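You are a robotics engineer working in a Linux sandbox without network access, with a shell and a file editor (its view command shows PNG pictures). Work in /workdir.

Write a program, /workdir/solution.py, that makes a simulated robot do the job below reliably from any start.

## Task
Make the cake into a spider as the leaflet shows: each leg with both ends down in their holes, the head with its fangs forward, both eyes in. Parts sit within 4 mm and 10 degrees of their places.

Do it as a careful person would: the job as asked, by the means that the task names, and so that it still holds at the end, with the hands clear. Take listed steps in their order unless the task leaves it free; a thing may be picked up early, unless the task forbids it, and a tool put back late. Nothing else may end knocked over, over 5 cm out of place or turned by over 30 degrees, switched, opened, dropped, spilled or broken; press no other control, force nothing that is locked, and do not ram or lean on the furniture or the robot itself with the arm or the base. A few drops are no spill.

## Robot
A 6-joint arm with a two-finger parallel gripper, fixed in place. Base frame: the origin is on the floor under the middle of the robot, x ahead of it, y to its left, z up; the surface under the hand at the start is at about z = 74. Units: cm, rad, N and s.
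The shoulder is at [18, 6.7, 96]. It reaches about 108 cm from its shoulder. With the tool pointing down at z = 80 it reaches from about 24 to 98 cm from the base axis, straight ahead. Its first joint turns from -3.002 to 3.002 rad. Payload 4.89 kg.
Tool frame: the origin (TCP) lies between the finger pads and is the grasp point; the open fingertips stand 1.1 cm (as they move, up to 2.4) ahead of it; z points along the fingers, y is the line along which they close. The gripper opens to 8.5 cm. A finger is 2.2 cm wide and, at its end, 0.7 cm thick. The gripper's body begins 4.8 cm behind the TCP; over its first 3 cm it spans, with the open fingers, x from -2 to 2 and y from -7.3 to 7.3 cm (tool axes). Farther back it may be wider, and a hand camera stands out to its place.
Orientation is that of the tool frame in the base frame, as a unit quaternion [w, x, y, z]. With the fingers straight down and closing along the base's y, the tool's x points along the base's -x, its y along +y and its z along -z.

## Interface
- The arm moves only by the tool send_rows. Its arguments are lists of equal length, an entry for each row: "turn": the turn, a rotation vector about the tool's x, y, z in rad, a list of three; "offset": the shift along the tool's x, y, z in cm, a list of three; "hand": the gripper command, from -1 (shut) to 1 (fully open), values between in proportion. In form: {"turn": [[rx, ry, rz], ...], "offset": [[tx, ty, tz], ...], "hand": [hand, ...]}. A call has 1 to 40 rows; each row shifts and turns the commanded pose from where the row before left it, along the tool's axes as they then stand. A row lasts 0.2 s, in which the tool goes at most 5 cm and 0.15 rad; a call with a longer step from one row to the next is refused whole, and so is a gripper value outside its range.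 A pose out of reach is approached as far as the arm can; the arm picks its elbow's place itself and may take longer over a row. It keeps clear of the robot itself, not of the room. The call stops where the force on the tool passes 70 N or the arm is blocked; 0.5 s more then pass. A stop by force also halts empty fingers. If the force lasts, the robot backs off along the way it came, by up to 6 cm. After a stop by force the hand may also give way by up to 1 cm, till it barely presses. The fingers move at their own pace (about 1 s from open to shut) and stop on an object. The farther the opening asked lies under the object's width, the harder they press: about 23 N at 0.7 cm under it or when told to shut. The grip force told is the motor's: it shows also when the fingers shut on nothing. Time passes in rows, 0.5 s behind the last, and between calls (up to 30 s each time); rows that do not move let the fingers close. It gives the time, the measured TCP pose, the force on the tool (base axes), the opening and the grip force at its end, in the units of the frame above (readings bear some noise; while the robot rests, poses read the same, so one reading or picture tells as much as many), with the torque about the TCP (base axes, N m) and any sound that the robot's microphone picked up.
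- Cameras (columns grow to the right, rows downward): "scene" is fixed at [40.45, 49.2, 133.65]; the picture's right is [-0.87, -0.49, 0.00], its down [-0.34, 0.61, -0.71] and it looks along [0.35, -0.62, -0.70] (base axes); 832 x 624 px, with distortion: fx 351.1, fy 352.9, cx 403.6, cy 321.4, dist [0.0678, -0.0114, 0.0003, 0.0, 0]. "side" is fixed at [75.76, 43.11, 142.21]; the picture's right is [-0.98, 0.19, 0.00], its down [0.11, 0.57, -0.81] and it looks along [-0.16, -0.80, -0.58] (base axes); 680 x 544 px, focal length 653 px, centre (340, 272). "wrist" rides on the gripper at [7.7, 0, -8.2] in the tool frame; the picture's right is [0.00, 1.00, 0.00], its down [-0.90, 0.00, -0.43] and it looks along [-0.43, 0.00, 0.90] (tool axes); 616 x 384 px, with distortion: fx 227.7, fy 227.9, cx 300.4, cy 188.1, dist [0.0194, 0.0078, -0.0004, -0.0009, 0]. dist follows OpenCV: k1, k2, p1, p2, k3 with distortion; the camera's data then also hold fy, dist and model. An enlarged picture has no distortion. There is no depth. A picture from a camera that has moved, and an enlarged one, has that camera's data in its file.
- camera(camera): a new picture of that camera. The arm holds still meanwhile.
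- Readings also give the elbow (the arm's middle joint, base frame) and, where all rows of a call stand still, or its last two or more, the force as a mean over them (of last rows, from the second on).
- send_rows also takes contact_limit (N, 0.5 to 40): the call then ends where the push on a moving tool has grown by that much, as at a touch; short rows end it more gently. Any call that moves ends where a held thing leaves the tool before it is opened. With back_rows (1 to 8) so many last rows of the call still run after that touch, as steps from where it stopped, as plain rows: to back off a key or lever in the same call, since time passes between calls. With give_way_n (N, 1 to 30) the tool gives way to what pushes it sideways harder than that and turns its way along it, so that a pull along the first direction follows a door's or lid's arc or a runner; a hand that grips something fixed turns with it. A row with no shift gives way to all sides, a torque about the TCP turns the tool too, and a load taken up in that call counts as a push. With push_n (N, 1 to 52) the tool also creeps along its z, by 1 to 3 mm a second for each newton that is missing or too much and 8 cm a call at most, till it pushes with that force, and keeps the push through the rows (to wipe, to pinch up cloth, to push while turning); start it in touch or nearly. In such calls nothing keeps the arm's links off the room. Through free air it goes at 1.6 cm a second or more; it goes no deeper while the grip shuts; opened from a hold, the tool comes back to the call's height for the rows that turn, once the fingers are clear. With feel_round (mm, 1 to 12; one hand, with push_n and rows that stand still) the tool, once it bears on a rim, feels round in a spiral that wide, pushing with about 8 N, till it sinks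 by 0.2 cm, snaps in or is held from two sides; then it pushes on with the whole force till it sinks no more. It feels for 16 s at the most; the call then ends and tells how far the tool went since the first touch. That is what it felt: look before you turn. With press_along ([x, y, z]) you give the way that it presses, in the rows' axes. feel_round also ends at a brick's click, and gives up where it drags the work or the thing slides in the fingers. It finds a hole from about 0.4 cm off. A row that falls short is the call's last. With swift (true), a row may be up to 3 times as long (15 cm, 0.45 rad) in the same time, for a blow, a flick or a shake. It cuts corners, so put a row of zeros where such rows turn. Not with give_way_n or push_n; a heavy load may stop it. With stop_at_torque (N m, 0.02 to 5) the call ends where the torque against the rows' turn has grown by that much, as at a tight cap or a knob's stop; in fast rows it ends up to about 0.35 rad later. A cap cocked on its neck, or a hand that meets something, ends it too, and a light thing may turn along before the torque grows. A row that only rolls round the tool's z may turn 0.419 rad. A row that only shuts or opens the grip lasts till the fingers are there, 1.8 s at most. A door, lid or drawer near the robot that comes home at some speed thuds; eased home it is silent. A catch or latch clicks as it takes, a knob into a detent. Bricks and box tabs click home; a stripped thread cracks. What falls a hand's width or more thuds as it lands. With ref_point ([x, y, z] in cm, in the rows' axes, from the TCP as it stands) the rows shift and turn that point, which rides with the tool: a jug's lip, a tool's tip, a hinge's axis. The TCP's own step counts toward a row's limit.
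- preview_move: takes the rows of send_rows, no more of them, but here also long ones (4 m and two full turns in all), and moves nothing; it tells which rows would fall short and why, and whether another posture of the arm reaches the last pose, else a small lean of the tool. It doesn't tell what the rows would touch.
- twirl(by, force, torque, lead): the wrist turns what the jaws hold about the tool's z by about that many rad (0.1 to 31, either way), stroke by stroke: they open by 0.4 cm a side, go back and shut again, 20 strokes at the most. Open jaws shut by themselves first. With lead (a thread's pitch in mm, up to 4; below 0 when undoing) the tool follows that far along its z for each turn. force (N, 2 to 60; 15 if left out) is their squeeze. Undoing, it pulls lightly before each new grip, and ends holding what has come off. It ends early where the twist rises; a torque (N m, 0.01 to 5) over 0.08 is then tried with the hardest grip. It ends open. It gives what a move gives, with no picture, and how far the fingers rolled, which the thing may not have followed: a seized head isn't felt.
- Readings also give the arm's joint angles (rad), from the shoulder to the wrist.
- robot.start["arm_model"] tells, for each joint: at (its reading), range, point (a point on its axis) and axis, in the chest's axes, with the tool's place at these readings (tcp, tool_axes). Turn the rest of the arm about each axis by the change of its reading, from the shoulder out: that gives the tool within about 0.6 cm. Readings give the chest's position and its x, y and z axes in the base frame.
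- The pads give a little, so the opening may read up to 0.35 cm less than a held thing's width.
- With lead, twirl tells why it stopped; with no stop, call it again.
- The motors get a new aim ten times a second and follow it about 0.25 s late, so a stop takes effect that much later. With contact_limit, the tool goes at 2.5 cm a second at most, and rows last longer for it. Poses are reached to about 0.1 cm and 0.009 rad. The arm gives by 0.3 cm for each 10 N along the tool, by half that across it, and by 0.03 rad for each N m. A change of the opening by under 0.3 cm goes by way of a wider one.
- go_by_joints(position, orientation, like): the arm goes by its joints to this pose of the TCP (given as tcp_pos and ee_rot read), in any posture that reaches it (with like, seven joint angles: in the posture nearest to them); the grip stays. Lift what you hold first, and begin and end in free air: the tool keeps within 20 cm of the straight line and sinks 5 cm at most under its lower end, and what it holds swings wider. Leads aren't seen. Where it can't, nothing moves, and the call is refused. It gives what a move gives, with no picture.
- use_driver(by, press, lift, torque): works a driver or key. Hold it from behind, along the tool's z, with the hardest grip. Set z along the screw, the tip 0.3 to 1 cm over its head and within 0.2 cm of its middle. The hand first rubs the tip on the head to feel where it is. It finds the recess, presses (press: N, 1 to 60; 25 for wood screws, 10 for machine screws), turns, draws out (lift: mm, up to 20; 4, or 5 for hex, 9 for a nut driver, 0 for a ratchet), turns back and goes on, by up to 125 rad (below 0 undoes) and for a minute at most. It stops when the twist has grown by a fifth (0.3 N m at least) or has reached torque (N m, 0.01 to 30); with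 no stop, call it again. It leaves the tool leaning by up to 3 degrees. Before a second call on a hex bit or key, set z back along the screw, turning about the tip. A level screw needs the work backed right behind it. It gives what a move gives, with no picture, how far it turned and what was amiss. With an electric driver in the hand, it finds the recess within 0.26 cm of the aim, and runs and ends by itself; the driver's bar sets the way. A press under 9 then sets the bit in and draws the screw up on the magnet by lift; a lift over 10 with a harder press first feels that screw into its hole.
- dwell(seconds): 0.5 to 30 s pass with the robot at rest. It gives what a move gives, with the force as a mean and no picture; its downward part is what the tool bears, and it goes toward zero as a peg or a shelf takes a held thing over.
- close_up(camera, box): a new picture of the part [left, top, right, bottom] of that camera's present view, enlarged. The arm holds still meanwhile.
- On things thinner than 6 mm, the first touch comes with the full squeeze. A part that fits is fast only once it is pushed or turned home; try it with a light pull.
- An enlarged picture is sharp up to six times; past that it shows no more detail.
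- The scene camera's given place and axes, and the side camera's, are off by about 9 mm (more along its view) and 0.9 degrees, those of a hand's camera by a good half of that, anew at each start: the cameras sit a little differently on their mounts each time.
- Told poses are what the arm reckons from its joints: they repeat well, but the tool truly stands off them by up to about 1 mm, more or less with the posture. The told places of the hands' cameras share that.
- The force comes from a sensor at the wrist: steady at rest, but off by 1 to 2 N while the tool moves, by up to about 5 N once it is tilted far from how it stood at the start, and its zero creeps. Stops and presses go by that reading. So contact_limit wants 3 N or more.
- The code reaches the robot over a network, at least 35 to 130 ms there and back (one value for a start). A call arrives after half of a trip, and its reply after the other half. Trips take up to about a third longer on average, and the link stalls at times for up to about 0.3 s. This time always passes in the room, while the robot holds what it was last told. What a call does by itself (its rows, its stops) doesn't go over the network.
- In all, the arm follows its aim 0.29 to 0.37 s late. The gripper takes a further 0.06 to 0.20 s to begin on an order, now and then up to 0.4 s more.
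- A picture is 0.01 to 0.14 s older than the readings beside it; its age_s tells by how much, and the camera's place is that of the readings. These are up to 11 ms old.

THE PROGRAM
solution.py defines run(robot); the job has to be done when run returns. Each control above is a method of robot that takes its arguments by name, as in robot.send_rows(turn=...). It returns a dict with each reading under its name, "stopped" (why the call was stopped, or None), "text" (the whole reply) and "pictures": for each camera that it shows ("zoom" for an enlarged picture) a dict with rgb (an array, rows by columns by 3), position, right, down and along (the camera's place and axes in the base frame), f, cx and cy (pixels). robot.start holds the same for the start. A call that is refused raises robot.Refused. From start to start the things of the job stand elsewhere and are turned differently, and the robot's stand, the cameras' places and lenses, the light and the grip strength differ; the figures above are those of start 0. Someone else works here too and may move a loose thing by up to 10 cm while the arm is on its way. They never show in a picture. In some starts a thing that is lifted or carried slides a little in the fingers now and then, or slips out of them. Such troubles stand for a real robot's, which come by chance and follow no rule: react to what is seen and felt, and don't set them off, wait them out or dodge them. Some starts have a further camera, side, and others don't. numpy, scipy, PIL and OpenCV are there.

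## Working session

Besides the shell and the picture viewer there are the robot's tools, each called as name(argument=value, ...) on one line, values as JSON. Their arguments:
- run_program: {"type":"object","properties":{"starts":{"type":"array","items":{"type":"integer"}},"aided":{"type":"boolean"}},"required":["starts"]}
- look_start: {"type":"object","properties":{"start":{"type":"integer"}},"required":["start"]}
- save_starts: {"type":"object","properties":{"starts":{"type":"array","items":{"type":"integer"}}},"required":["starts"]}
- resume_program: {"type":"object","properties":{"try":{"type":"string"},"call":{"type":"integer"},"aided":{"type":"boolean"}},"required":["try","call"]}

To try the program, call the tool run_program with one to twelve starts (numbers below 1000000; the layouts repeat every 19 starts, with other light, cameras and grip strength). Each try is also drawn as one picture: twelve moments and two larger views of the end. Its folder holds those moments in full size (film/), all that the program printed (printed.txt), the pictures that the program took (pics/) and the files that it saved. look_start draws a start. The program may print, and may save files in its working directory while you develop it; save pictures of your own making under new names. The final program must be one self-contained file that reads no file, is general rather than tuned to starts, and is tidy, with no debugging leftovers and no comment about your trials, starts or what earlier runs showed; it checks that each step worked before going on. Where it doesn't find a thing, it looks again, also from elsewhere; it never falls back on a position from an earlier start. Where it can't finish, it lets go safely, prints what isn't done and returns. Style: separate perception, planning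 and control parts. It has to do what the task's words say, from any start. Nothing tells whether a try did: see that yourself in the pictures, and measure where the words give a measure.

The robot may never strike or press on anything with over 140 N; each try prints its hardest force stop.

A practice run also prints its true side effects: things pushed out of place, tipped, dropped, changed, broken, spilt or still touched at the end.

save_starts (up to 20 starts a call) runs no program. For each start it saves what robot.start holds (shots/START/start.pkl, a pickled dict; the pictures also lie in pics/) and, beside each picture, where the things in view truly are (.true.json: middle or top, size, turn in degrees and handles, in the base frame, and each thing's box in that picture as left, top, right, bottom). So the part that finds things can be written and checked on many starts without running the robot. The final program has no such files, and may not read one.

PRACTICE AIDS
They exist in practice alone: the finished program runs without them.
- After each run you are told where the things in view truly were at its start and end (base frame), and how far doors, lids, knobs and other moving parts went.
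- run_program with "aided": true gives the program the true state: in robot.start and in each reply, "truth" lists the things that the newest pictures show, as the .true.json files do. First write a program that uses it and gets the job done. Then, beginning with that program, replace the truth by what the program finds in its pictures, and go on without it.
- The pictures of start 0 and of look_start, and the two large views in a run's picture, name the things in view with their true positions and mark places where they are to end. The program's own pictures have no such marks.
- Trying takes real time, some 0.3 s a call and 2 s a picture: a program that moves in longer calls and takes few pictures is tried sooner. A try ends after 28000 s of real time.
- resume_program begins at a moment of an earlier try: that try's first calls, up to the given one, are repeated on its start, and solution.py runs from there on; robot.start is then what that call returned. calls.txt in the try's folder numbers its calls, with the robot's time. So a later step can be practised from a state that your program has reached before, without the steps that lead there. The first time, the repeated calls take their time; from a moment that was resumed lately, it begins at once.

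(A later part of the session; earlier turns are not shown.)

```bash
cd /workdir && cat src/20_view.py src/30_find.py
```

```text
# =============================================================================
# Perception: pictures, and fitting shapes to them
# =============================================================================

# Colours as weights of red, green and blue.
COLOURS = {"dark": (-1, 0, 0), "black": (-0.7, -0.7, -0.7), "white": (0, 0, 1), "orange": (1, 0, -1), "dull": (-1, 0, 1),
           "green": (-0.5, 1, -0.5), "purple": (0.2, -1, 0.8), "wood": (0, 1, 0)}


class Thing:
    """A shape at a pose. `squash` is how the fingers deform it, in its own axes."""

    def __init__(self, shape, pose, squash=np.eye(3)):
        self.shape, self.pose, self.squash = shape, pose, squash

    @property
    def solids(self):
        return moved(self.pose, self.shape.solids)


class Mount:
    """How a camera truly sits, against where it is said to be."""

    def __init__(self):
        self.error = Pose()


class View:
    """A picture without distortion, with its camera's pose and the fingers masked."""

    def __init__(self, picture, mount, tool=None, opening=None):
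        self.rgb, self.mount = picture["rgb"], mount
        self.size = np.array(self.rgb.shape[1::-1])
        self.focal = np.array([picture["f"], picture.get("fy", picture["f"])])
        self.centre = np.array([picture["cx"], picture["cy"]]) - 0.5
        axes = np.column_stack([picture[key] for key in ("right", "down", "along")])
        self.told = Pose(picture["position"], turn(turn_vector(axes)))
        self.layers = {}
        self.clear = np.ones(self.rgb.shape[:2], np.uint8)
        if "dist" in picture:
            lens = np.array([[self.focal[0], 0, self.centre[0]], [0, self.focal[1], self.centre[1]], Z])
            self.rgb = cv2.undistort(self.rgb, lens, np.array(picture["dist"]))
            self.clear = cv2.undistort(255 * self.clear, lens, np.array(picture["dist"])) // 255
        if tool is not None:
            for part in moved(tool, finger_boxes(opening)):
                corners = self.project(part.pose @ (np.array(list(product((-1, 1), repeat=3))) * part.half))
                cv2.fillConvexPoly(self.clear, cv2.convexHull(np.int32(corners)), 0)

    @property
    def pose(self):
        return self.told @ self.mount.error

    def project(self, points):
        seen = self.pose.inverse() @ points
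        return seen[..., :2] / np.maximum(seen[..., 2:], 0.1) * self.focal + self.centre

    def ray(self, pixel):
        return unit(self.pose.R @ np.append((pixel - self.centre) / self.focal, 1))

    def scale(self, point):
        """Pixels per cm at this point."""
        return self.focal[0] / max((self.pose.inverse() @ point)[2], 0.1)

    def layer(self, colour):
        if colour not in self.layers:
            self.layers[colour] = cv2.GaussianBlur(self.rgb @ np.float32(COLOURS[colour]), (0, 0), 0.8)
        return self.layers[colour]

    def shows(self, points):
        return look_up(self.clear, self.project(points)) > 0


def look_up(image, pixels):
    """The image's values at these pixel positions, 0 outside it."""
    grid = np.float32(pixels).reshape(-1, pixels.shape[-2] if pixels.ndim > 2 else 1, 2)
    return cv2.remap(image, grid, None, cv2.INTER_LINEAR).reshape(pixels.shape[:-1] + image.shape[2:])


def edge_offsets(view, edge, reach):
    """How far along its normal each point has the picture's edge; nan where it has none."""
    start = view.project(edge.points)
    stride = (view.project(edge.points + 0.01 * edge.normals) - start) / 0.01
    step = max(0.6 / norm(stride).mean(), reach / 14)
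    count = max(int(reach / step), 3)
    shifts = np.arange(-count - 3, count + 4) * step
    pixels = np.clip(start[:, None] + shifts[:, None] * stride[:, None], 0, view.size - 1)
    falls = -4 * gaussian_filter1d(look_up(view.layer(edge.colour), pixels), 1.3, axis=1, order=1)
    falls[look_up(view.clear, pixels) == 0] = 0
    before, here, after = falls[:, 2:-4], falls[:, 3:-3], falls[:, 4:-2]
    nearness = np.exp(-np.linspace(-1, 1, 2 * count + 1) ** 2)
    strength = np.where((here >= before) & (here > after) & (here > 4), here * nearness, 0)
    best = np.arange(len(start)), strength.argmax(axis=1)
    bend = np.minimum(before[best] - 2 * here[best] + after[best], -1e-6)
    offsets = shifts[best[1] + 3] + 0.5 * step * (before[best] - after[best]) / bend
    return np.where(strength[best] > 0, offsets, np.nan)


def measure_edges(thing, view, reach, blockers):
    """Points, normals and offsets of those edges of the thing that the view should show."""
    unsquash = np.linalg.inv(thing.squash)
    eye = unsquash @ (thing.pose.inverse() @ view.pose.p)
    edges = [edge for edge in thing.shape.edges(eye) if reach <= edge.reach]
    points, normals = np.vstack([e.points for e in edges]), np.vstack([e.normals for e in edges])
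    colours = np.concatenate([[e.colour] * len(e.points) for e in edges])
    shown = ~Space(thing.shape.solids).hides(points + 0.1 * normals, eye)
    points, normals = thing.pose @ (points @ thing.squash), unit(normals @ unsquash) @ thing.pose.R.T
    shown &= view.shows(points)
    shown[shown] = ~Space(blockers).hides((points + 0.1 * normals)[shown], view.pose.p)
    offsets = np.full(len(points), np.nan)
    for colour in set(colours[shown]):
        group = shown & (colours == colour)
        offsets[group] = edge_offsets(view, Edge(points[group], normals[group], colour), reach)
    return points[shown], normals[shown], offsets[shown]


def leverage(pose, points, normals):
    """How far each of the six nudges of a pose moves the points along their normals."""
    return np.hstack([normals @ pose.R, np.cross(points - pose.p, normals) @ pose.R])


def fit(thing, views, spread, reaches, blockers=(), mount_spread=None):
    """Moves the thing till its edges lie on those of the pictures.

    `spread` says how far the six numbers of its pose may be off, `reaches` how far
    each round searches. With `mount_spread`, the camera's mount is corrected too.
    Gives the share of the edge points that were found where they belong.
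    """
    mount, guess = views[0].mount, thing.pose
    stiffness = np.concatenate([spread, [1e-6] * 6 if mount_spread is None else mount_spread]) ** -2.0
    for reach in reaches:
        rows, offsets = [], []
        for view in views:
            points, normals, found = measure_edges(thing, view, reach, blockers)
            rows.append(np.hstack([leverage(thing.pose, points, normals), -leverage(view.pose, points, normals)]))
            offsets.append(found)
        rows, offsets = np.vstack(rows), np.concatenate(offsets)
        expected, found = len(offsets), ~np.isnan(offsets)
        rows, offsets = rows[found], offsets[found]
        astray = np.concatenate([guess.step_to(thing.pose), np.zeros(6)])
        step = np.zeros(12)
        for width in reach * np.array([0.6, 0.4, 0.3, 0.2, 0.2, 0.2]):
            weights = 1 / (1 + ((rows @ step - offsets) / width) ** 2) / max(reach / 3, 0.08) ** 2
            step = np.linalg.solve((rows.T * weights) @ rows + np.diag(stiffness),
                                   (rows.T * weights) @ offsets - stiffness * astray)
        thing.pose = thing.pose.nudged(step[:6])
        mount.error = mount.error.nudged(step[6:])
    tolerance = 0.05 + 0.6 / np.mean([view.scale(thing.pose.p) for view in views])
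    return np.sum(np.abs(rows @ step - offsets) < tolerance) / max(expected, 20)


def level(shift, heading):
    """The spread of a thing that stands upright at a known height."""
    return np.array([shift, shift, 0.02, 0.001, 0.001, heading])


def from_above(view, image, middle, half, cell):
    """The image as it falls on a level square round `middle`; rows run along y."""
    steps = np.arange(-half, half + cell / 2, cell)
    grid = middle + steps[None, :, None] * X + steps[:, None, None] * Y
    return look_up(image * view.clear, view.project(grid)), grid


def match_oblong(chart, grid, half_x, half_y, margin):
    """Pose and score of the rectangle that best has high values inside and low ones round it."""
    cell = grid[0, 1, 0] - grid[0, 0, 0]
    steps = cell * np.arange(-(count := int((np.hypot(half_x, half_y) + margin) / cell)), count + 1)
    plane = steps[None, :, None] * X + steps[:, None, None] * Y
    best = (None, -np.inf)
    for heading in np.pi * spaced(45):
        out = (np.abs(plane @ turn(heading * Z))[..., :2] - (half_x, half_y)).max(axis=-1)
        inside, around = out < 0, (out >= 0) & (out < margin)
        stencil = np.float32(inside / inside.sum() - around / around.sum())
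        scores = cv2.filter2D(chart, -1, stencil, borderType=cv2.BORDER_CONSTANT)
        if scores.max() > best[1]:
            best = (Pose.upright(grid[np.unravel_index(scores.argmax(), scores.shape)], heading), scores.max())
    return best


def spot_board(view, middle):
    """The board's rough pose, facing the robot, and how well the orange slab matches."""
    red, _, blue = np.float32(view.rgb).transpose(2, 0, 1)
    orange = np.clip(((red - blue) / (red + blue + 30) - 0.45) / 0.12, -1, 1)
    orange[red < 70] = 0
    slab_height = TABLE_HEIGHT + BOARD.height + BOARD.slab_middle[2]
    chart, grid = from_above(view, orange, np.append(middle[:2], slab_height), 60, 0.6)
    slab, score = match_oblong(chart, grid, *BOARD.slab_half, 2.5)
    if slab.R[:, 0] @ slab.p > 0:
        slab = slab @ Pose.upright(0 * Z, np.pi)
    return slab @ Pose(-BOARD.slab_middle), score


def tint(view, colour):
    """An image, in ratios of brightness, in which things of this colour stand out."""
    red, green, blue = np.log(np.float32(view.rgb) + 10).transpose(2, 0, 1)
    if colour == "green":
        return np.maximum(green - np.maximum(red, blue), 0.05)
    if colour == "purple":
        return np.maximum(np.minimum(blue, red + 0.5) - green, 0.15)
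    return np.minimum(green, blue) if colour == "white" else -red


def disc(diameter):
    return cv2.getStructuringElement(cv2.MORPH_ELLIPSE, (int(diameter) | 1,) * 2)


def round_spots(view, shape, near):
    """Rays to round spots with the shape's colour and size, each with its roundness."""
    shrink = min(1.0, 10 / (shape.radius * view.scale(near)))
    radius = shrink * shape.radius * view.scale(near)
    image = cv2.resize(tint(view, shape.colour), None, fx=shrink, fy=shrink, interpolation=cv2.INTER_AREA)
    image = cv2.morphologyEx(image, cv2.MORPH_CLOSE, disc((1.3 if shape is EYE else 0.3) * radius))
    image = cv2.morphologyEx(image, cv2.MORPH_OPEN, disc(0.8 * radius))
    slopes = np.gradient(cv2.GaussianBlur(image, (0, 0), 0.15 * radius))
    softening = np.hypot(*slopes) + 0.25 / radius
    offsets = np.mgrid[-16:17, -16:17] + 1e-6
    ring = np.exp(-((np.hypot(*offsets) / radius - 1.05) / 0.25) ** 2)
    roundness = -sum(cv2.filter2D(slope / softening, -1, offset / np.hypot(*offsets) * ring / ring.sum())
                     for slope, offset in zip(slopes, offsets))
    roundness *= np.clip((image - np.median(image)) / (0.25 if isinstance(shape, LegShape) else 0.55), 0, 1)
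    peaks = np.argwhere((roundness == cv2.dilate(roundness, disc(2 * radius))) & (roundness > 0.35))
    pixels = (peaks[:, ::-1] + 0.5) / shrink - 0.5
    return [(view.ray(pixel), roundness[tuple(peak)]) for peak, pixel in zip(peaks, pixels)
            if view.clear[int(pixel[1]), int(pixel[0])]]


def crossing(origins, rays):
    """The point nearest to all rays, and its distance from each."""
    across = np.eye(3) - rays[:, :, None] * rays[:, None, :]
    point = np.linalg.solve(across.sum(axis=0) + 1e-9 * np.eye(3), np.einsum("nij,nj->i", across, origins))
    return point, norm(np.cross(point - origins, rays))


def sightings(shape, views, targets):
    """Places over the table where several views agree on a spot like the shape, best first."""
    spots = [(index, *spot) for index, (view, near) in enumerate(zip(views, targets))
             for spot in round_spots(view, shape, near)]
    if not spots:
        return []
    sources, rays, roundness = (np.array(column) for column in zip(*spots))
    origins = np.array([views[index].pose.p for index in sources])
    slack = 0.35 + 0.15 * shape.radius
    groups = []
    for pair in map(list, combinations(range(len(spots)), 2)):
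        if sources[pair[0]] != sources[pair[1]] and angle_between(*rays[pair]) > 0.12:
            point, misses = crossing(origins[pair], rays[pair])
            if misses.max() < slack and 0 < point[2] - TABLE_HEIGHT < 12.5:
                members = np.flatnonzero(norm(np.cross(point - origins, rays)) < 1.5 * slack)
                groups.append((np.sum(roundness[members] - 0.3), members))
    found, used = [], set()
    for score, members in sorted(groups, key=lambda group: -group[0]):
        if used.isdisjoint(members):
            used.update(members)
            found.append((crossing(origins[members], rays[members])[0], score))
    return found


def mark_scores(shape, centre, rotations, views):
    """How well the shape's marks meet small spots of their colour, for each rotation."""
    scores = np.zeros(len(rotations))
    for view, mark in product(views, shape.marks):
        key = (mark.colour, "spots")
        if key not in view.layers:
            scale = view.scale(centre)
            spots = cv2.morphologyEx(cv2.GaussianBlur(tint(view, mark.colour), (0, 0), 1.0),
                                     cv2.MORPH_TOPHAT, disc(1.5 * scale))
            view.layers[key] = (cv2.GaussianBlur(np.minimum(spots, 1.2), (0, 0), 0.2 * scale) - 0.15) * view.clear
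        facing = rotations @ mark.facing @ unit(view.pose.p - centre) + 1 - norm(mark.facing)
        scores += np.clip(3 * facing, 0, 1) * look_up(view.layers[key], view.project(centre + rotations @ mark.point))
    lowest = centre[2] + (rotations[:, 2] @ shape.tips.T).min(axis=1)
    return scores - 10 * np.maximum(TABLE_HEIGHT - 0.3 - lowest, 0)


def recognise(shape, centre, views, blockers=()):
    """The pose, turned any way, in which the shape best fits the views; and how well."""
    chance = np.random.default_rng(0)
    turns = Rotation.from_quat(chance.normal(size=(12000, 4)))
    for wobble in (0.08, 0.03, 0.0):
        order = np.argsort(-mark_scores(shape, centre, turns.as_matrix(), views))
        turns = turns[np.repeat(order[:300], 10 if wobble else 1)]
        turns = Rotation.from_rotvec(chance.normal(0, wobble, (len(turns), 3))) * turns
    fits = []
    while len(turns) and len(fits) < 3:
        thing = Thing(shape, Pose(centre, turns[0].as_matrix()))
        fits.append((fit(thing, views, [0.5] * 3 + [0.3] * 3, (0.6, 0.4, 0.3, 0.2, 0.15), blockers), thing))
        points = turns.as_matrix() @ np.transpose([mark.point for mark in shape.marks])
        turns = turns[np.linalg.norm(points - points[0], axis=1).max(axis=1) > 0.8]
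    quality, thing = max(fits, key=lambda pair: pair[0])
    return thing, quality


def spot_stand(views, middle, others):
    """The topper stand near `middle`, or None: a pale oblong that is none of the other solids."""
    total, count = 0, 0
    for view in views:
        red, green, blue = np.log(np.float32(view.rgb) + 10).transpose(2, 0, 1)
        warm = red - blue > 0.25
        pale = np.clip(green - np.median(green[warm]), 0, 0.4) / 0.4 * warm * (red - green < 0.45)
        chart, grid = from_above(view, pale, np.append(middle[:2], TABLE_HEIGHT + STAND.height), 36, 0.3)
        total, count = total + chart, count + view.shows(grid)
    chart = total / np.maximum(count, 1)
    chart[Space(others).distance(grid.reshape(-1, 3)).reshape(chart.shape) < 0.8] = 0
    pose, score = match_oblong(np.float32(chart), grid, *STAND.half, 1.2)
    stand = Thing(STAND, pose)
    return stand if score > 0.3 and fit(stand, views, level(1.0, 0.1), (1.0, 0.5, 0.3), others) > 0.5 else None



def frame_round(part, place=None):
    """Middle and radius of a picture that shows the part, and its place too."""
    ends = np.vstack([0 * Z, part.shape.tips])
    points = part.pose @ ends if place is None else np.vstack([part.pose @ ends, place @ part.shape.tips])
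    middle = (points.min(axis=0) + points.max(axis=0)) / 2
    return middle, max(norm(points - middle).max(), part.shape.radius) + 1.5


def fit_in_hand(part, view, tool, blockers):
    """Fits a held part; it may have slid between the pads and turned about the line through them."""
    expected = part.pose
    quality = fit(part, [view], [0.15, 0.15, 0.05, 0.03, 0.03, 0.03], (0.4, 0.3, 0.2, 0.12), blockers)
    return quality
```

```bash
cd /workdir && cat src/35_scene.py src/40_kinematics.py src/45_plan.py
```

```text
# A place for a part: its pose is given in the frame of the thing that carries it.
Seat = namedtuple("Seat", "label shape carrier pose")


def leaflet_seats():
    """The places of all parts, in the order of the leaflet."""
    seats = []
    for leg in (SHORT_LEG, LONG_LEG):
        for heading in BOARD.leg_headings[leg.name]:
            side = "left" if heading > 0 else "right"
            end = "front" if abs(heading) < np.pi / 2 else "rear"
            pose = Pose.upright(0 * Z, heading) @ Pose(BOARD.hip_radius * X - leg.hip)
            seats.append(Seat(f"{end} {side} {leg.name}", leg, "board", pose))
    seats.append(Seat("head", HEAD, "board", Pose(BOARD.slot - HEAD.bottom * Z)))
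    for side, socket in zip(("left", "right"), HEAD.sockets):
        seats.append(Seat(f"{side} eye", EYE, "head", Pose(socket - EYE.bottom * Z)))
    return seats


def misfit(shape, pose, place):
    """Distance and angle between a part and its place; an eye may spin freely."""
    step = place.step_to(pose)
    return norm(step[:3]), angle_between(pose.R[:, 2], place.R[:, 2]) if shape is EYE else norm(step[3:])


class Scene:
    """What is known to be on the table."""

    def __init__(self, board):
        self.board = board
        self.seats = leaflet_seats()
        self.fitted = {}
        self.loose = []
        self.blocks = []
        self.stand = None
        self.table_height = board.pose.p[2] - BOARD.height
        self.station = board.pose @ Pose(-BOARD.height * Z)
        leaflet = Solid(Pose((-26.0, -4.0, 13.0), turn(-0.63 * Y)), np.array([1.0, 28.0, 18.0]))
        self.leaflet = moved(self.station, [leaflet, box((-60, -32, 0), (-25, 24, 14))])

    def carrier(self, seat):
        return self.board if seat.carrier == "board" else self.fitted[seat.carrier]

    def place(self, seat):
        return self.carrier(seat).pose @ seat.pose

    def open_seats(self, shape=None):
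        return [seat for seat in self.seats if seat.label not in self.fitted and shape in (None, seat.shape)]

    def sits(self, seat, part):
        distance, angle = misfit(seat.shape, part.pose, self.place(seat))
        return distance < 0.35 and angle < 0.15

    def unfit(self, seat):
        """Counts the seat as open again, and the seats on its part too."""
        for other in self.seats:
            if seat.label in (other.label, other.carrier):
                self.fitted.pop(other.label, None)

    def move_board(self, pose):
        """Sets the board's pose, and takes along what is fitted to it."""
        change = pose @ self.board.pose.inverse()
        for thing in (self.board, *self.fitted.values()):
            thing.pose = change @ thing.pose

    def solids(self, *without):
        things = (self.board, self.stand, *self.fitted.values(), *self.loose, *self.blocks)
        return [solid for thing in things if thing is not None and thing not in without for solid in thing.solids]

    def room(self, point, *without):
        """Everything near this point that the hand must keep off."""
        near = [solid for solid in self.solids(*without) if norm(solid.pose.p - point) < 26 + norm(solid.half)]
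        return Space([*near, *self.leaflet, box((-300, -300, 0), (300, 300, self.table_height))])

    def may_hold_part(self, point):
        """False inside the cake, on the leaflet and at a part that is already fitted."""
        return (Space(self.board.solids + self.leaflet).distance(point[None])[0] > 0.3
                and (self.station.inverse() @ point)[0] > -26
                and all(norm(point - part.pose.p) > 1.2 * part.shape.radius for part in self.fitted.values()))

    def stands(self, part):
        """Whether the part is upright: a leg in a pair of holes, another part on the table."""
        return part.pose.tilt < 0.09 and abs(part.pose.p[2] - self.table_height - part.shape.standing) < 0.35

    def floats(self, part):
        """Whether nothing could be holding the part up."""
        ends = part.pose @ np.vstack([0 * Z, part.shape.tips])
        return (ends[:, 2].min() > self.table_height + STAND.height + part.shape.radius
                and Space(self.solids(part)).distance(ends).min() > part.shape.radius + 0.5)

    def set_straight(self, part):
        """Takes the noise out of a standing part's pose, and notes the drying block under a leg."""
        if self.stands(part):
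            height = self.table_height + part.shape.standing
            part.pose = Pose.upright(np.append(part.pose.p[:2], height), part.pose.heading)
            if isinstance(part.shape, LegShape) and norm(part.pose.p - self.board.pose.p) > 15:
                pose = part.pose @ Pose(part.shape.hip)
                self.blocks = [block for block in self.blocks if norm(block.pose.p - pose.p) > 3]
                self.blocks.append(Thing(BLOCK, pose))

    def take_stock(self, views, targets, ignored):
        """Finds the loose parts, the drying blocks and the stand in views of the whole table."""
        self.loose = []
        for shape in (SHORT_LEG, LONG_LEG, HEAD, EYE):
            wanted, ranked = len(self.open_seats(shape)), []
            places = [(point, score) for point, score in sightings(shape, views, targets)
                      if self.may_hold_part(point) and all(norm(point - other) > 2 for other in ignored)]
            for point, score in places[:wanted + 8 if wanted else 0]:
                showing = [view for view in views if view.shows(point[None])[0]] or views
                part, quality = recognise(shape, point, showing, self.solids(self.stand))
                ranked.append((quality + 0.5 * min(score, 1.0) - 0.5 * self.floats(part), part))
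            for rank, part in sorted(ranked, key=lambda pair: -pair[0])[:wanted]:
                if rank > 0.65:
                    self.set_straight(part)
                    self.loose.append(part)
        self.stand = spot_stand(views, self.station @ (25 * Y), self.solids(self.stand))


# =============================================================================
# Planning: reach, clearance, routes, viewpoints and grasps
# =============================================================================

class Kinematics:
    """The arm's joints, from the model given at the start."""
    LEAST_ELBOW_BEND = 0.4

    def __init__(self, start):
        model = start["arm_model"]
        chest = Pose(start["chest position"], np.transpose(start["chest axes"]))
        self.used = norm(np.array(model["axis"])) > 0.5
        self.home = np.array(model["at"])[self.used]
        self.points = chest @ np.array(model["point"])[self.used]
        self.axes = unit(np.array(model["axis"])[self.used]) @ chest.R.T
        self.tool = chest @ Pose(model["tcp"], turn(turn_vector(np.transpose(model["tool_axes"]))))
        self.low, self.high = np.array(model["range"])[self.used].T + [[0.04], [-0.04]]
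        self.low[2] = self.LEAST_ELBOW_BEND
        self.low[4] = 0.3

    def forward(self, joints):
        """The tool's pose, and a point and the direction of each joint's axis."""
        motion, points, axes = Pose(), [], []
        for point, axis, change in zip(self.points, self.axes, joints - self.home):
            points.append(motion @ point)
            axes.append(motion.R @ axis)
            rotation = turn(change * axis)
            motion = motion @ Pose(point - rotation @ point, rotation)
        return motion @ self.tool, np.array(points), np.array(axes)

    def solve(self, goal, seed=None):
        """Joint angles for this tool pose in the arm's usual posture, or None."""
        joints = (self.home if seed is None else seed).copy()
        for _ in range(25):
            tool, points, axes = self.forward(joints)
            error = np.append(goal.p - tool.p, 30 * turn_vector(goal.R @ tool.R.T))
            if norm(error) < 0.005:
                joints[5] = (joints[5] + np.pi) % (2 * np.pi) - np.pi
                return joints if np.all((self.low < joints) & (joints < self.high)) else None
            effect = np.hstack([np.cross(axes, tool.p - points), 30 * axes])
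            step = np.linalg.solve(effect @ effect.T + np.eye(6), effect @ error)
            joints += step / max(1, np.abs(step[:5]).max() / 0.5)
            joints[2] = max(joints[2], self.LEAST_ELBOW_BEND / 2)
        return None

    def within_reach(self, pose):
        """The pose, drawn toward the robot and turned as little as needed to be reached."""
        inward = -unit(pose.p * (1, 1, 0))
        for pull, spin in product(np.arange(0, 40, 1.5), (0, 0.3)):
            nearer = pose.shifted(pull * inward).nudged([0, 0, 0, 0, 0, spin])
            if self.solve(nearer) is not None:
                return nearer
        return None

    def between(self, start, goal, shares):
        """Poses along the straight line, turning the way that the wrist can."""
        if norm(start.step_to(goal)[3:]) > 0.05:
            first, last = self.solve(start), self.solve(goal)
            if first is not None and last is not None:
                return [Pose(start.p + s * (goal.p - start.p), self.forward(first + s * (last - first))[0].R)
                        for s in shares]
        return [start.nudged(s * start.step_to(goal)) for s in shares]


def tool_down(heading, lean=0.0):
    """Fingers down and the camera toward `heading`; with lean, the wrist tips that way too."""
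    return axes_round(-Z, bearing(heading)) @ turn(-lean * Y)


def viewpoint(camera, target, heading, slant, distance, lean=0.0):
    """The tool pose that puts the hand camera `slant` off the vertical over the target."""
    eye = target + distance * (np.sin(slant) * bearing(heading) + np.cos(slant) * Z)
    rotation = tool_down(heading, lean)
    return Pose(eye - rotation @ camera.p, rotation)


SQUASH = 0.38       # so much under a part's width the fingers press about half of what dents it
GAP = 0.5           # between each open finger and the part
STAND_OFF = 6.0     # where the hand looks before it closes in
CARRY_HEIGHT = 13.5  # of the lowest point of hand and part over the table, on the way

# A way to grip: the tool's pose in the part's frame, the width gripped, and how little it is liked.
Hold = namedtuple("Hold", "tool width cost")
# A hold, the part's pose at its place in the frame of that place, and the hand's least clearance.
Transfer = namedtuple("Transfer", "hold spin clearance")


def hold_at(contact, width, rotation, bite, cost, offset=0.0):
    """Fingertips `bite` past the contact point, and `offset` aside along the tool's x."""
    return Hold(Pose(contact - rotation @ (offset, 0, fingertip(width - SQUASH) - bite), rotation), width, cost)


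def holds(shape):
    """The ways to grip a part of this shape."""
    width, headings = 2 * shape.radius, 2 * np.pi * np.arange(24) / 24
    if shape is HEAD:
        return [hold_at(0.3 * Z, width, tool_down(heading, lean), bite, 0.3 * (1 - bite) + 0.5 * max(lean, 0))
                for heading, lean, bite in product(headings, (0, -0.4, -0.8, 0.4, 0.8), (0.9, 0.4))
                if abs(np.cos(heading)) > 0.65]
    if shape is EYE:
        return [hold_at(0 * Z, width, tool_down(heading, lean), bite, (0.6 - bite) + 0.3 * abs(offset), offset)
                for heading, lean, bite, offset in product(headings, (0, -0.4, -0.8, -1.05, -1.3, 0.4, 0.8),
                                                           (0.6, 0.35), (0, 0.35, -0.35))]
    return [hold_at(0 * Z, width, tool_down(heading, lean), 1.1, 0.3 * heading)
            for heading, lean in product((0, np.pi), (0, 0.2, 0.4, 0.6, -0.2, -0.4))]


def surface(solid, gap):
    """Points on a box, at most `gap` apart."""
    steps = [np.linspace(-half, half, int(2 * half / gap) + 2) for half in solid.half]
    points = np.array(list(product(*steps)))
    return solid.pose @ points[np.any(np.abs(points) > solid.half - 1e-6, axis=1)]


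def hand_points(width):
    """Points on the hand, open and shut on this width, and the margin that each needs."""
    fine = finger_boxes(width + 2 * GAP)[1:5] + finger_boxes(width - SQUASH)[1:3]
    coarse = finger_boxes(width + 2 * GAP)[:1] + finger_boxes(width + 2 * GAP)[5:]
    wrist = box((-4.5, -4.5, -30), (4.5, 4.5, -20))
    groups = [(fine, 0.8, 0.0), (coarse, 1.6, 0.1), (HAND_BOXES, 2.5, 0.6), ([wrist], 5.0, 2.0)]
    points = [np.vstack([surface(solid, gap) for solid in solids]) for solids, gap, _ in groups]
    return np.vstack(points), np.concatenate([[group[2]] * len(each) for group, each in zip(groups, points)])


def backed_off(tool, distance):
    return tool @ Pose(-distance * Z)


def raised(tool, part_points):
    """The tool over this pose, so high that hand and part pass over everything."""
    hand = np.vstack([surface(solid, 20) for solid in finger_boxes(3.0) + HAND_BOXES] + [part_points])
    return tool.shifted(max(TABLE_HEIGHT + CARRY_HEIGHT - (tool @ hand)[:, 2].min(), 0) * Z)


def clear_of_leaflet(scene, tool):
    """The pose, brought forward till the hand is well off the leaflet."""
    hand = np.vstack([surface(solid, 4.0) for solid in finger_boxes(8.5) + HAND_BOXES])
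    while Space(scene.leaflet).distance(tool @ hand).min() < 2.0:
        tool = tool.shifted(scene.station.R[:, 0])
    return tool


def route(kinematics, start, goal, part_points):
    """Waypoints up, across and down."""
    up, over = (kinematics.within_reach(raised(pose, part_points)) or pose for pose in (start, goal))
    turning = kinematics.between(up, over, (0.25, 0.5, 0.75))
    sag = max(raised(pose, part_points).p[2] - pose.p[2] for pose in turning)
    if sag > 0.5:
        up, over = (kinematics.within_reach(pose.shifted(sag * Z)) or pose for pose in (up, over))
    return [pose for pose, end in ((up, start), (over, goal)) if norm(pose.p - end.p) > 0.2] + [goal]


def plan_transfer(kinematics, scene, part, place):
    """The best way to take the part from where it is to this place, or None."""
    shape, enough, least = part.shape, 0.45, 0.1
    here, there = scene.room(part.pose.p, part), scene.room(place.p, part)
    ways = holds(shape)
    points, margins = hand_points(ways[0].width)
    spins = [Pose()]
    if shape is EYE:
        spins = [Pose.upright(drop * Z, angle) for drop in (0, 0.45) for angle in 2 * np.pi * np.arange(24) / 24]
    known = {}

    def clearance(room, tool, part_points):
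        """How well the hand keeps clear at this pose and on its way there; -1 if out of reach."""
        key = (room, *np.round([*tool.p, *tool.R.ravel()], 3))
        if key not in known:
            known[key] = (room.distance(tool @ points) - margins).min()
            if known[key] > least:
                ways_in = (backed_off(tool, 2.0), backed_off(tool, STAND_OFF), tool.shifted(2.5 * Z))
                known[key] = min(enough, known[key], *((room.distance(pose @ points) - margins).min() for pose in ways_in))
                high = raised(tool, part_points)
                if any(kinematics.solve(pose) is None for pose in (tool, ways_in[1], high)):
                    known[key] = -1.0
        return known[key]

    def strain(tool):
        """Cost of leaning the tool and of winding up the wrist."""
        toward_robot = angle_between(tool.R[:, 0] * (1, 1, 0), -tool.p * (1, 1, 0))
        return 0.6 * angle_between(tool.R[:, 2], -Z) + 0.02 * toward_robot

    best, best_cost = None, np.inf
    options = sorted(((hold.cost + strain(part.pose @ hold.tool), hold) for hold in ways), key=lambda pair: pair[0])
    for cost, hold in options:
        if cost + 0.6 * angle_between(hold.tool.R[:, 2], -Z) >= best_cost:
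            continue
        carried = hold.tool.inverse() @ shape.tips
        at_pick = clearance(here, part.pose @ hold.tool, carried)
        for spin in spins if at_pick > least else []:
            tool = place @ spin @ hold.tool
            at_place = clearance(there, tool, carried)
            total = cost + strain(tool) + 2 * spin.p[2] + 1.5 * (2 * enough - at_pick - at_place)
            if at_place > least and total < best_cost:
                best, best_cost = Transfer(hold, spin, min(at_pick, at_place)), total
    return best
```

```bash
cd /workdir && cat src/60_control.py src/65_lookout.py src/70_job.py
```

```text
# =============================================================================
# Control: the arm, the fingers and the hand camera
# =============================================================================

class Trouble(Exception):
    """A step did not work out."""


class Arm:
    """Moves the tool and the fingers, and keeps the latest readings."""
    WIDEST = 8.52
    REST = [np.zeros(6)] * 2

    def __init__(self, robot):
        self.robot = robot
        self.kinematics = Kinematics(robot.start)
        self.asked = self.WIDEST
        self.load = np.zeros((0, 3))    # the ends of a held part, in the tool frame
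        self.read(robot.start)

    def read(self, reply):
        w, x, y, z = reply["ee_rot"]
        self.tool = Pose(reply["tcp_pos"], Rotation.from_quat([x, y, z, w]).as_matrix())
        self.opening, self.squeeze = reply["opening"], reply["finger_force"]
        self.stopped = reply["stopped"]

    @property
    def feels_part(self):
        return self.squeeze > 1.2

    def send(self, steps, **options):
        """Sends rows of six numbers; False if the robot stopped before their end."""
        hand = float(np.clip(2 * self.asked / self.WIDEST - 1, -1, 1))
        for first in range(0, len(steps), 40):
            rows = np.array(steps[first:first + 40], float)
            self.read(self.robot.send_rows(offset=rows[:, :3].tolist(), turn=rows[:, 3:].tolist(),
                                           hand=[hand] * len(rows), **options))
            if self.stopped:
                return False
        return True

    def rows(self, start, goal, stride):
        """Rows that ease in and out along the straight line."""
        fine = [start, *self.kinematics.between(start, goal, np.arange(1, 9) / 8)]
        steps = np.array([a.step_to(b) for a, b in zip(fine, fine[1:])])
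        count = int(12 * max(norm(steps[:, :3]).max() / stride, norm(steps[:, 3:]).max() / 0.14)) + 1
        shares = np.arange(1, count + 1) / count
        poses = [start, *self.kinematics.between(start, goal, shares ** 2 * (3 - 2 * shares))]
        return [a.step_to(b) for a, b in zip(poses, poses[1:])]

    def move(self, *goals, stride=4.5):
        """Goes through the poses, in free air, and comes to rest."""
        steps = [step for start, goal in zip((self.tool, *goals), goals)
                 for step in self.rows(start, goal, stride)]
        if not self.send(steps + self.REST):
            raise Trouble(f"the arm was stopped ({self.stopped})")
        if norm(self.tool.p - goals[-1].p) > 2:
            raise Trouble("the arm fell short")

    def travel(self, goal):
        """Goes to the pose over everything on the table."""
        self.move(*route(self.kinematics, self.tool, goal, self.load))

    def creep(self, goal, stride, limit):
        """Goes slowly toward the pose till it pushes with `limit`; gives the distance left."""
        step = self.tool.step_to(goal)
        count = int(max(norm(step[:3]) / stride, norm(step[3:]) / 0.04)) + 1
        poses = [self.tool.nudged(step * index / count) for index in range(count + 1)]
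        self.send([a.step_to(b) for a, b in zip(poses, poses[1:])] + self.REST, contact_limit=limit)
        return norm(self.tool.p - goal.p)

    def set_opening(self, opening):
        if abs(opening - self.asked) > 0.01:
            self.asked = opening
            self.send(self.REST)


class HandCamera:
    """Takes enlarged pictures with the camera on the gripper."""

    def __init__(self, robot, arm):
        self.robot, self.arm = robot, arm
        self.mount = Mount()
        self.first = View(robot.start["pictures"]["wrist"], self.mount, arm.tool, arm.opening)
        self.place = arm.tool.inverse() @ self.first.told

    def look(self, target, radius):
        """A view of what lies within `radius` of the target."""
        lens = self.first
        seen = (self.arm.tool @ self.place).inverse() @ target
        depth = max(seen[2], 1.0)
        share = np.clip(2 * radius * lens.focal[1] / depth / lens.size[1] * norm(seen) / depth, 1 / 6, 1)
        middle = seen[:2] / depth * lens.focal + lens.centre
        corner = np.clip(middle - share * lens.size / 2, 0, (1 - share) * lens.size)
        frame = [int(edge) for edge in (*corner, *(corner + share * lens.size))]
        picture = self.robot.close_up(camera="wrist", box=frame)["pictures"]["zoom"]
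        return View(picture, self.mount, self.arm.tool, self.arm.opening)


# =============================================================================
# Control: looking about
# =============================================================================

class Lookout:
    """Takes the hand camera to where it can see, and keeps the scene up to date."""
    # Heading from the board's forward, slant, distance and lean of the views of the board.
    BOARD_VIEWS = ((1.57, 0.35, 24, 0), (2.36, 0.17, 23, 0), (0.52, 0.79, 27, 0.44),
                   (-1.57, 0.35, 24, 0), (-0.79, 0.79, 27, 0.44))
    # Forward and left of the cake: where the camera looks down from to see the whole table.
    STATIONS = ((12, -38), (12, -20), (8, 0), (12, 20), (12, 42), (-6, 42), (-4, 24))

    def __init__(self, robot, arm):
        self.robot, self.arm = robot, arm
        self.camera = HandCamera(robot, arm)
        self.scene = None
        self.surveys = 0
        self.false_leads = []

    def go_to_see(self, target, heading, slant, distance, lean=0.0):
        tool = viewpoint(self.camera.place, target, heading, slant, distance, lean)
        if self.scene is not None:
            tool = clear_of_leaflet(self.scene, tool)
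        tool = self.arm.kinematics.within_reach(raised(tool, self.arm.load))
        if tool is not None:
            self.arm.travel(tool)

    def find_board(self, rough):
        """The board, looked for from above round this pose and from the sides of it."""
        for shift in (0, 15, -15, 30, -30):
            middle = rough @ (shift * Y)
            self.go_to_see(middle, rough.heading, 0.17, 33)
            view = self.camera.look(middle - 4 * Z, 26)
            board = Thing(BOARD, spot_board(view, middle)[0])
            if fit(board, [view], level(2, 0.1), (1.5, 0.8, 0.5, 0.3)) > 0.4:
                return board, view
        raise Trouble("the cake is not to be seen")

    def see_board(self, board, stances):
        views = []
        for heading, slant, distance, lean in stances:
            self.go_to_see(board.pose.p, board.pose.heading + heading, slant, distance, lean)
            views.append(self.camera.look(board.pose.p - 4 * Z, 12))
        return views

    def begin(self):
        """Finds the board, and by it how the hand camera truly sits."""
        fixed = [View(picture, Mount()) for name, picture in self.robot.start["pictures"].items() if name != "wrist"]
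        ahead = self.arm.tool.p + 20 * X
        guesses = sorted((spot_board(view, ahead) for view in (self.camera.first, *fixed)), key=lambda pair: -pair[1])
        for rough, _ in guesses:
            board, view = self.find_board(rough)
            views = [view, *self.see_board(board, self.BOARD_VIEWS)]
            if fit(board, views, [1, 1, 0.1, 0.001, 0.001, 0.1], (1, 0.5, 0.3, 0.2, 0.15),
                   mount_spread=[0.5, 0.5, 1, 0.01, 0.01, 0.01]) > 0.7:
                self.scene = Scene(board)
                return self.scene
            self.camera.mount.error = Pose()
        raise Trouble("the cake is not clearly seen")

    def refind_board(self):
        """Finds the board anew, with all that is on it."""
        board, view = self.find_board(self.scene.board.pose)
        board.pose.p[2] = self.scene.board.pose.p[2]
        self.scene.move_board(board.pose)
        views = [view, *self.see_board(board, self.BOARD_VIEWS[::3])]
        fit(board, views, level(0.5, 0.03), (0.6, 0.3, 0.2, 0.15), self.scene.solids(self.scene.board))
        self.scene.move_board(board.pose)

    def survey(self):
        """Looks over the whole table for the loose parts, each time from other places."""
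        station, views, targets = self.scene.station, [], []
        aside = 5 * bearing(2.4 * self.surveys) * (self.surveys > 0)
        self.surveys += 1
        for forward, left in self.STATIONS:
            spot = station @ (np.array([forward, left, BOARD.height]) + aside)
            self.go_to_see(spot, station.heading, 0.0, 31)
            view = self.camera.look(spot - station.R @ (12, 0, 4), 21)
            ray = view.ray(view.size / 2)
            views.append(view)
            targets.append(view.pose.p + ray * (TABLE_HEIGHT + 4 - view.pose.p[2]) / ray[2])
        self.scene.take_stock(views, targets, self.false_leads)

    def inspect(self, part):
        """Measures a loose part from three sides."""
        shape, centre, views = part.shape, part.pose.p, []
        radius = 11 if isinstance(shape, LegShape) else 7
        for heading in (0, 1.9, -1.9):
            self.go_to_see(centre, self.scene.station.heading + heading, 0.38, 27)
            views.append(self.camera.look(centre, radius))
        near = [point for point, _ in sightings(shape, views, [centre] * 3)
                if norm(point - centre) < radius and self.scene.may_hold_part(point)]
        blockers = self.scene.solids(part, self.scene.stand)
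        found = [recognise(shape, point, views, blockers) for point in near[:3] or [centre]]
        seen, quality = max(found, key=lambda pair: pair[1] - 0.03 * norm(pair[0].pose.p - centre))
        if quality < 0.65:
            self.false_leads.append(centre)
            raise Trouble(f"no {shape.name} where it was seen")
        part.pose = seen.pose
        self.scene.set_straight(part)

    def confirm(self, part):
        """A last look at a part from the hand's way in."""
        seen = Thing(part.shape, part.pose)
        view = self.camera.look(*frame_round(part))
        blockers = self.scene.solids(part, self.scene.stand)
        if fit(seen, [view], [0.3, 0.3, 0.03, 0.01, 0.01, 0.03], (0.5, 0.3, 0.2, 0.12), blockers) < 0.55:
            raise Trouble(f"the {part.shape.name} is no longer where it was")
        part.pose = seen.pose

    def review(self):
        """Checks all fitted parts from three sides; those that sit badly count as open again."""
        scene = self.scene
        views = self.see_board(scene.board, ((1.3, 0.5, 24, 0), (0, 0.6, 24, 0), (-1.3, 0.5, 24, 0)))
        board = Thing(BOARD, scene.board.pose)
        if fit(board, views, level(0.3, 0.02), (0.5, 0.3, 0.2, 0.15), scene.solids(scene.board)) < 0.5:
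            self.refind_board()
            raise Trouble("the cake has been moved")
        scene.move_board(board.pose)
        for seat in scene.seats:
            part = scene.fitted.get(seat.label)
            if part is not None:
                quality = fit(part, views, [0.3] * 3 + [0.1] * 3, (0.5, 0.3, 0.2, 0.15), scene.solids(part))
                if quality < 0.5 or not scene.sits(seat, part):
                    scene.unfit(seat)


# =============================================================================
# Control: taking a part and setting it in
# =============================================================================

class Fitter:
    """Handles one part at a time."""
    HIGH = 5.0      # over its place, where a part is first held and the holes are in view
    LOW = 0.6       # between a peg and its hole at the last look
    TOUCH = 3.0     # the push at which a move near the cake ends

    def __init__(self, arm, lookout):
        self.arm, self.lookout, self.scene = arm, lookout, lookout.scene
        self.part = None
        self.held = None    # the part's pose in the tool frame

    def pick(self, part, hold):
        arm = self.arm
        arm.set_opening(hold.width + 2 * GAP)
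        arm.travel(backed_off(part.pose @ hold.tool, STAND_OFF))
        self.lookout.confirm(part)
        goal = part.pose @ hold.tool
        if arm.creep(backed_off(goal, 2.0), 0.5, 4) > 0.4 or arm.creep(goal, 0.3, 4) > 0.3:
            raise Trouble(f"something is in the way to the {part.shape.name}")
        arm.set_opening(hold.width + 0.4)
        arm.set_opening(hold.width - SQUASH)
        if not arm.feels_part:
            raise Trouble(f"the fingers missed the {part.shape.name}")
        self.scene.loose.remove(part)
        self.part = part
        held = arm.tool.inverse() @ part.pose
        self.note_hold(held.shifted(-held.p[1] * Y))
        across = held.R[1]
        part.squash = np.eye(3) - (1 - (arm.opening - 0.05) / hold.width) * np.outer(across, across)
        arm.move(arm.tool.shifted(2.5 * Z), stride=0.6)

    def note_hold(self, held):
        self.held = held
        self.arm.load = held @ self.part.shape.tips

    def tool_for(self, place, height):
        return place.shifted(height * Z) @ self.held.inverse()

    def watch_part(self, view):
        """Measures how the part sits in the fingers."""
        part = self.part
        if not self.arm.feels_part:
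            raise Trouble(f"the {part.shape.name} slipped out of the fingers")
        part.pose = self.arm.tool @ self.held
        if fit_in_hand(part, view, self.arm.tool, self.scene.solids()) < 0.5:
            raise Trouble(f"the {part.shape.name} is not seen in the fingers")
        self.note_hold(self.arm.tool.inverse() @ part.pose)

    def watch_place(self, view, seat, carrier):
        """Measures the holes' place against the part; False if they are not where they were."""
        blockers = self.scene.solids(self.scene.carrier(seat)) + self.part.solids
        heading = 0.004 if carrier.shape is BOARD else 0.03
        return fit(carrier, [view], level(0.15, heading), (0.3, 0.2, 0.15, 0.1), blockers) > 0.45

    def hover(self, seat, spin):
        """Brings the part over its holes; gives its place as the hand camera sees it."""
        for _ in range(3):
            carrier = Thing(self.scene.carrier(seat).shape, self.scene.carrier(seat).pose)
            self.arm.travel(self.tool_for(carrier.pose @ seat.pose @ spin, self.HIGH))
            view = self.look(seat)
            self.watch_part(view)
            if self.watch_place(view, seat, carrier):
                return carrier
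            self.lookout.refind_board()
        raise Trouble(f"the place of the {seat.label} is not seen")

    def look(self, seat):
        self.part.pose = self.arm.tool @ self.held
        return self.lookout.camera.look(*frame_round(self.part, self.scene.place(seat)))

    def set_in(self, seat, spin):
        """Lowers the held part into its holes."""
        arm, shape = self.arm, seat.shape
        carrier = self.hover(seat, spin)
        over = shape.peg - spin.p[2]
        for attempt in range(7):
            place = carrier.pose @ seat.pose @ spin
            arm.creep(self.tool_for(place, over + self.LOW), 0.5, 4)
            view = self.look(seat)
            self.watch_part(view)
            self.watch_place(view, seat, carrier)
            aside = 0.15 * bearing(2.4 * attempt) * (attempt > 1)
            place = (carrier.pose @ seat.pose @ spin).shifted(aside)
            arm.creep(self.tool_for(place, over + 0.25), 0.2, 4)
            goal = self.tool_for(place, -0.08)
            if arm.creep(goal, 0.2, self.TOUCH) > 0.3:
                arm.creep(goal, 0.1, self.TOUCH)
            self.watch_part(self.look(seat))
            distance, angle = misfit(shape, self.part.pose, place)
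            if distance < 0.35 and angle < 0.12:
                return
            arm.move(arm.tool.shifted((over + self.LOW) * Z), stride=0.6)
        raise Trouble(f"the {seat.label} does not go in")

    def let_go(self):
        """Opens the fingers and draws the hand back."""
        arm = self.arm
        if self.part is not None:
            arm.set_opening(2 * (self.part.shape.radius + GAP))
            self.part.squash = np.eye(3)
        self.part, arm.load = None, arm.load[:0]
        arm.move(backed_off(arm.tool, 2.0), backed_off(arm.tool, STAND_OFF), stride=2.0)

    def transfer(self, part, seat, plan):
        self.pick(part, plan.hold)
        self.set_in(seat, plan.spin)
        self.let_go()
        part.pose = self.scene.place(seat) @ Pose(R=plan.spin.R)
        self.scene.fitted[seat.label] = part


# =============================================================================
# The job
# =============================================================================

class Job:
    TRIES = 5       # for each part

    def __init__(self, robot):
        self.arm = Arm(robot)
        self.lookout = Lookout(robot, self.arm)
        self.scene = self.lookout.begin()
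        self.fitter = Fitter(self.arm, self.lookout)
        self.failures = {seat.label: 0 for seat in self.scene.seats}

    def next_seat(self):
        """The first open seat of the leaflet that is still worth a try."""
        for seat in self.scene.open_seats():
            if self.failures[seat.label] < self.TRIES and seat.carrier in ("board", *self.scene.fitted):
                return seat
        return None

    def fill(self, seat):
        scene = self.scene
        parts = [part for part in scene.loose if part.shape is seat.shape]
        parts.sort(key=lambda part: (part.pose.tilt < 0.8, norm(part.pose.p - scene.place(seat).p)))
        for part in parts:
            if not (isinstance(part.shape, LegShape) and scene.stands(part)):
                self.lookout.inspect(part)
            plan = plan_transfer(self.arm.kinematics, scene, part, scene.place(seat))
            if plan is not None:
                return self.fitter.transfer(part, seat, plan)
        raise Trouble(f"no {seat.shape.name} to take")

    def work(self):
        stock_known = False
        while (seat := self.next_seat()) is not None:
            try:
                if not stock_known:
                    self.lookout.survey()
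                self.fill(seat)
                stock_known = True
                if not self.scene.open_seats(seat.shape):
                    count = len(self.scene.fitted)
                    self.lookout.review()
                    if len(self.scene.fitted) < count:
                        raise Trouble("a part does not sit in its place")
            except Trouble as trouble:
                print(f"{seat.label}: {trouble}")
                self.failures[seat.label] += 1
                stock_known = False
                self.fitter.let_go()


def run(robot):
    job = Job(robot)
    job.work()
    undone = [seat.label for seat in job.scene.open_seats()]
    print("Not done: " + ", ".join(undone) if undone else "The spider is complete.")
```

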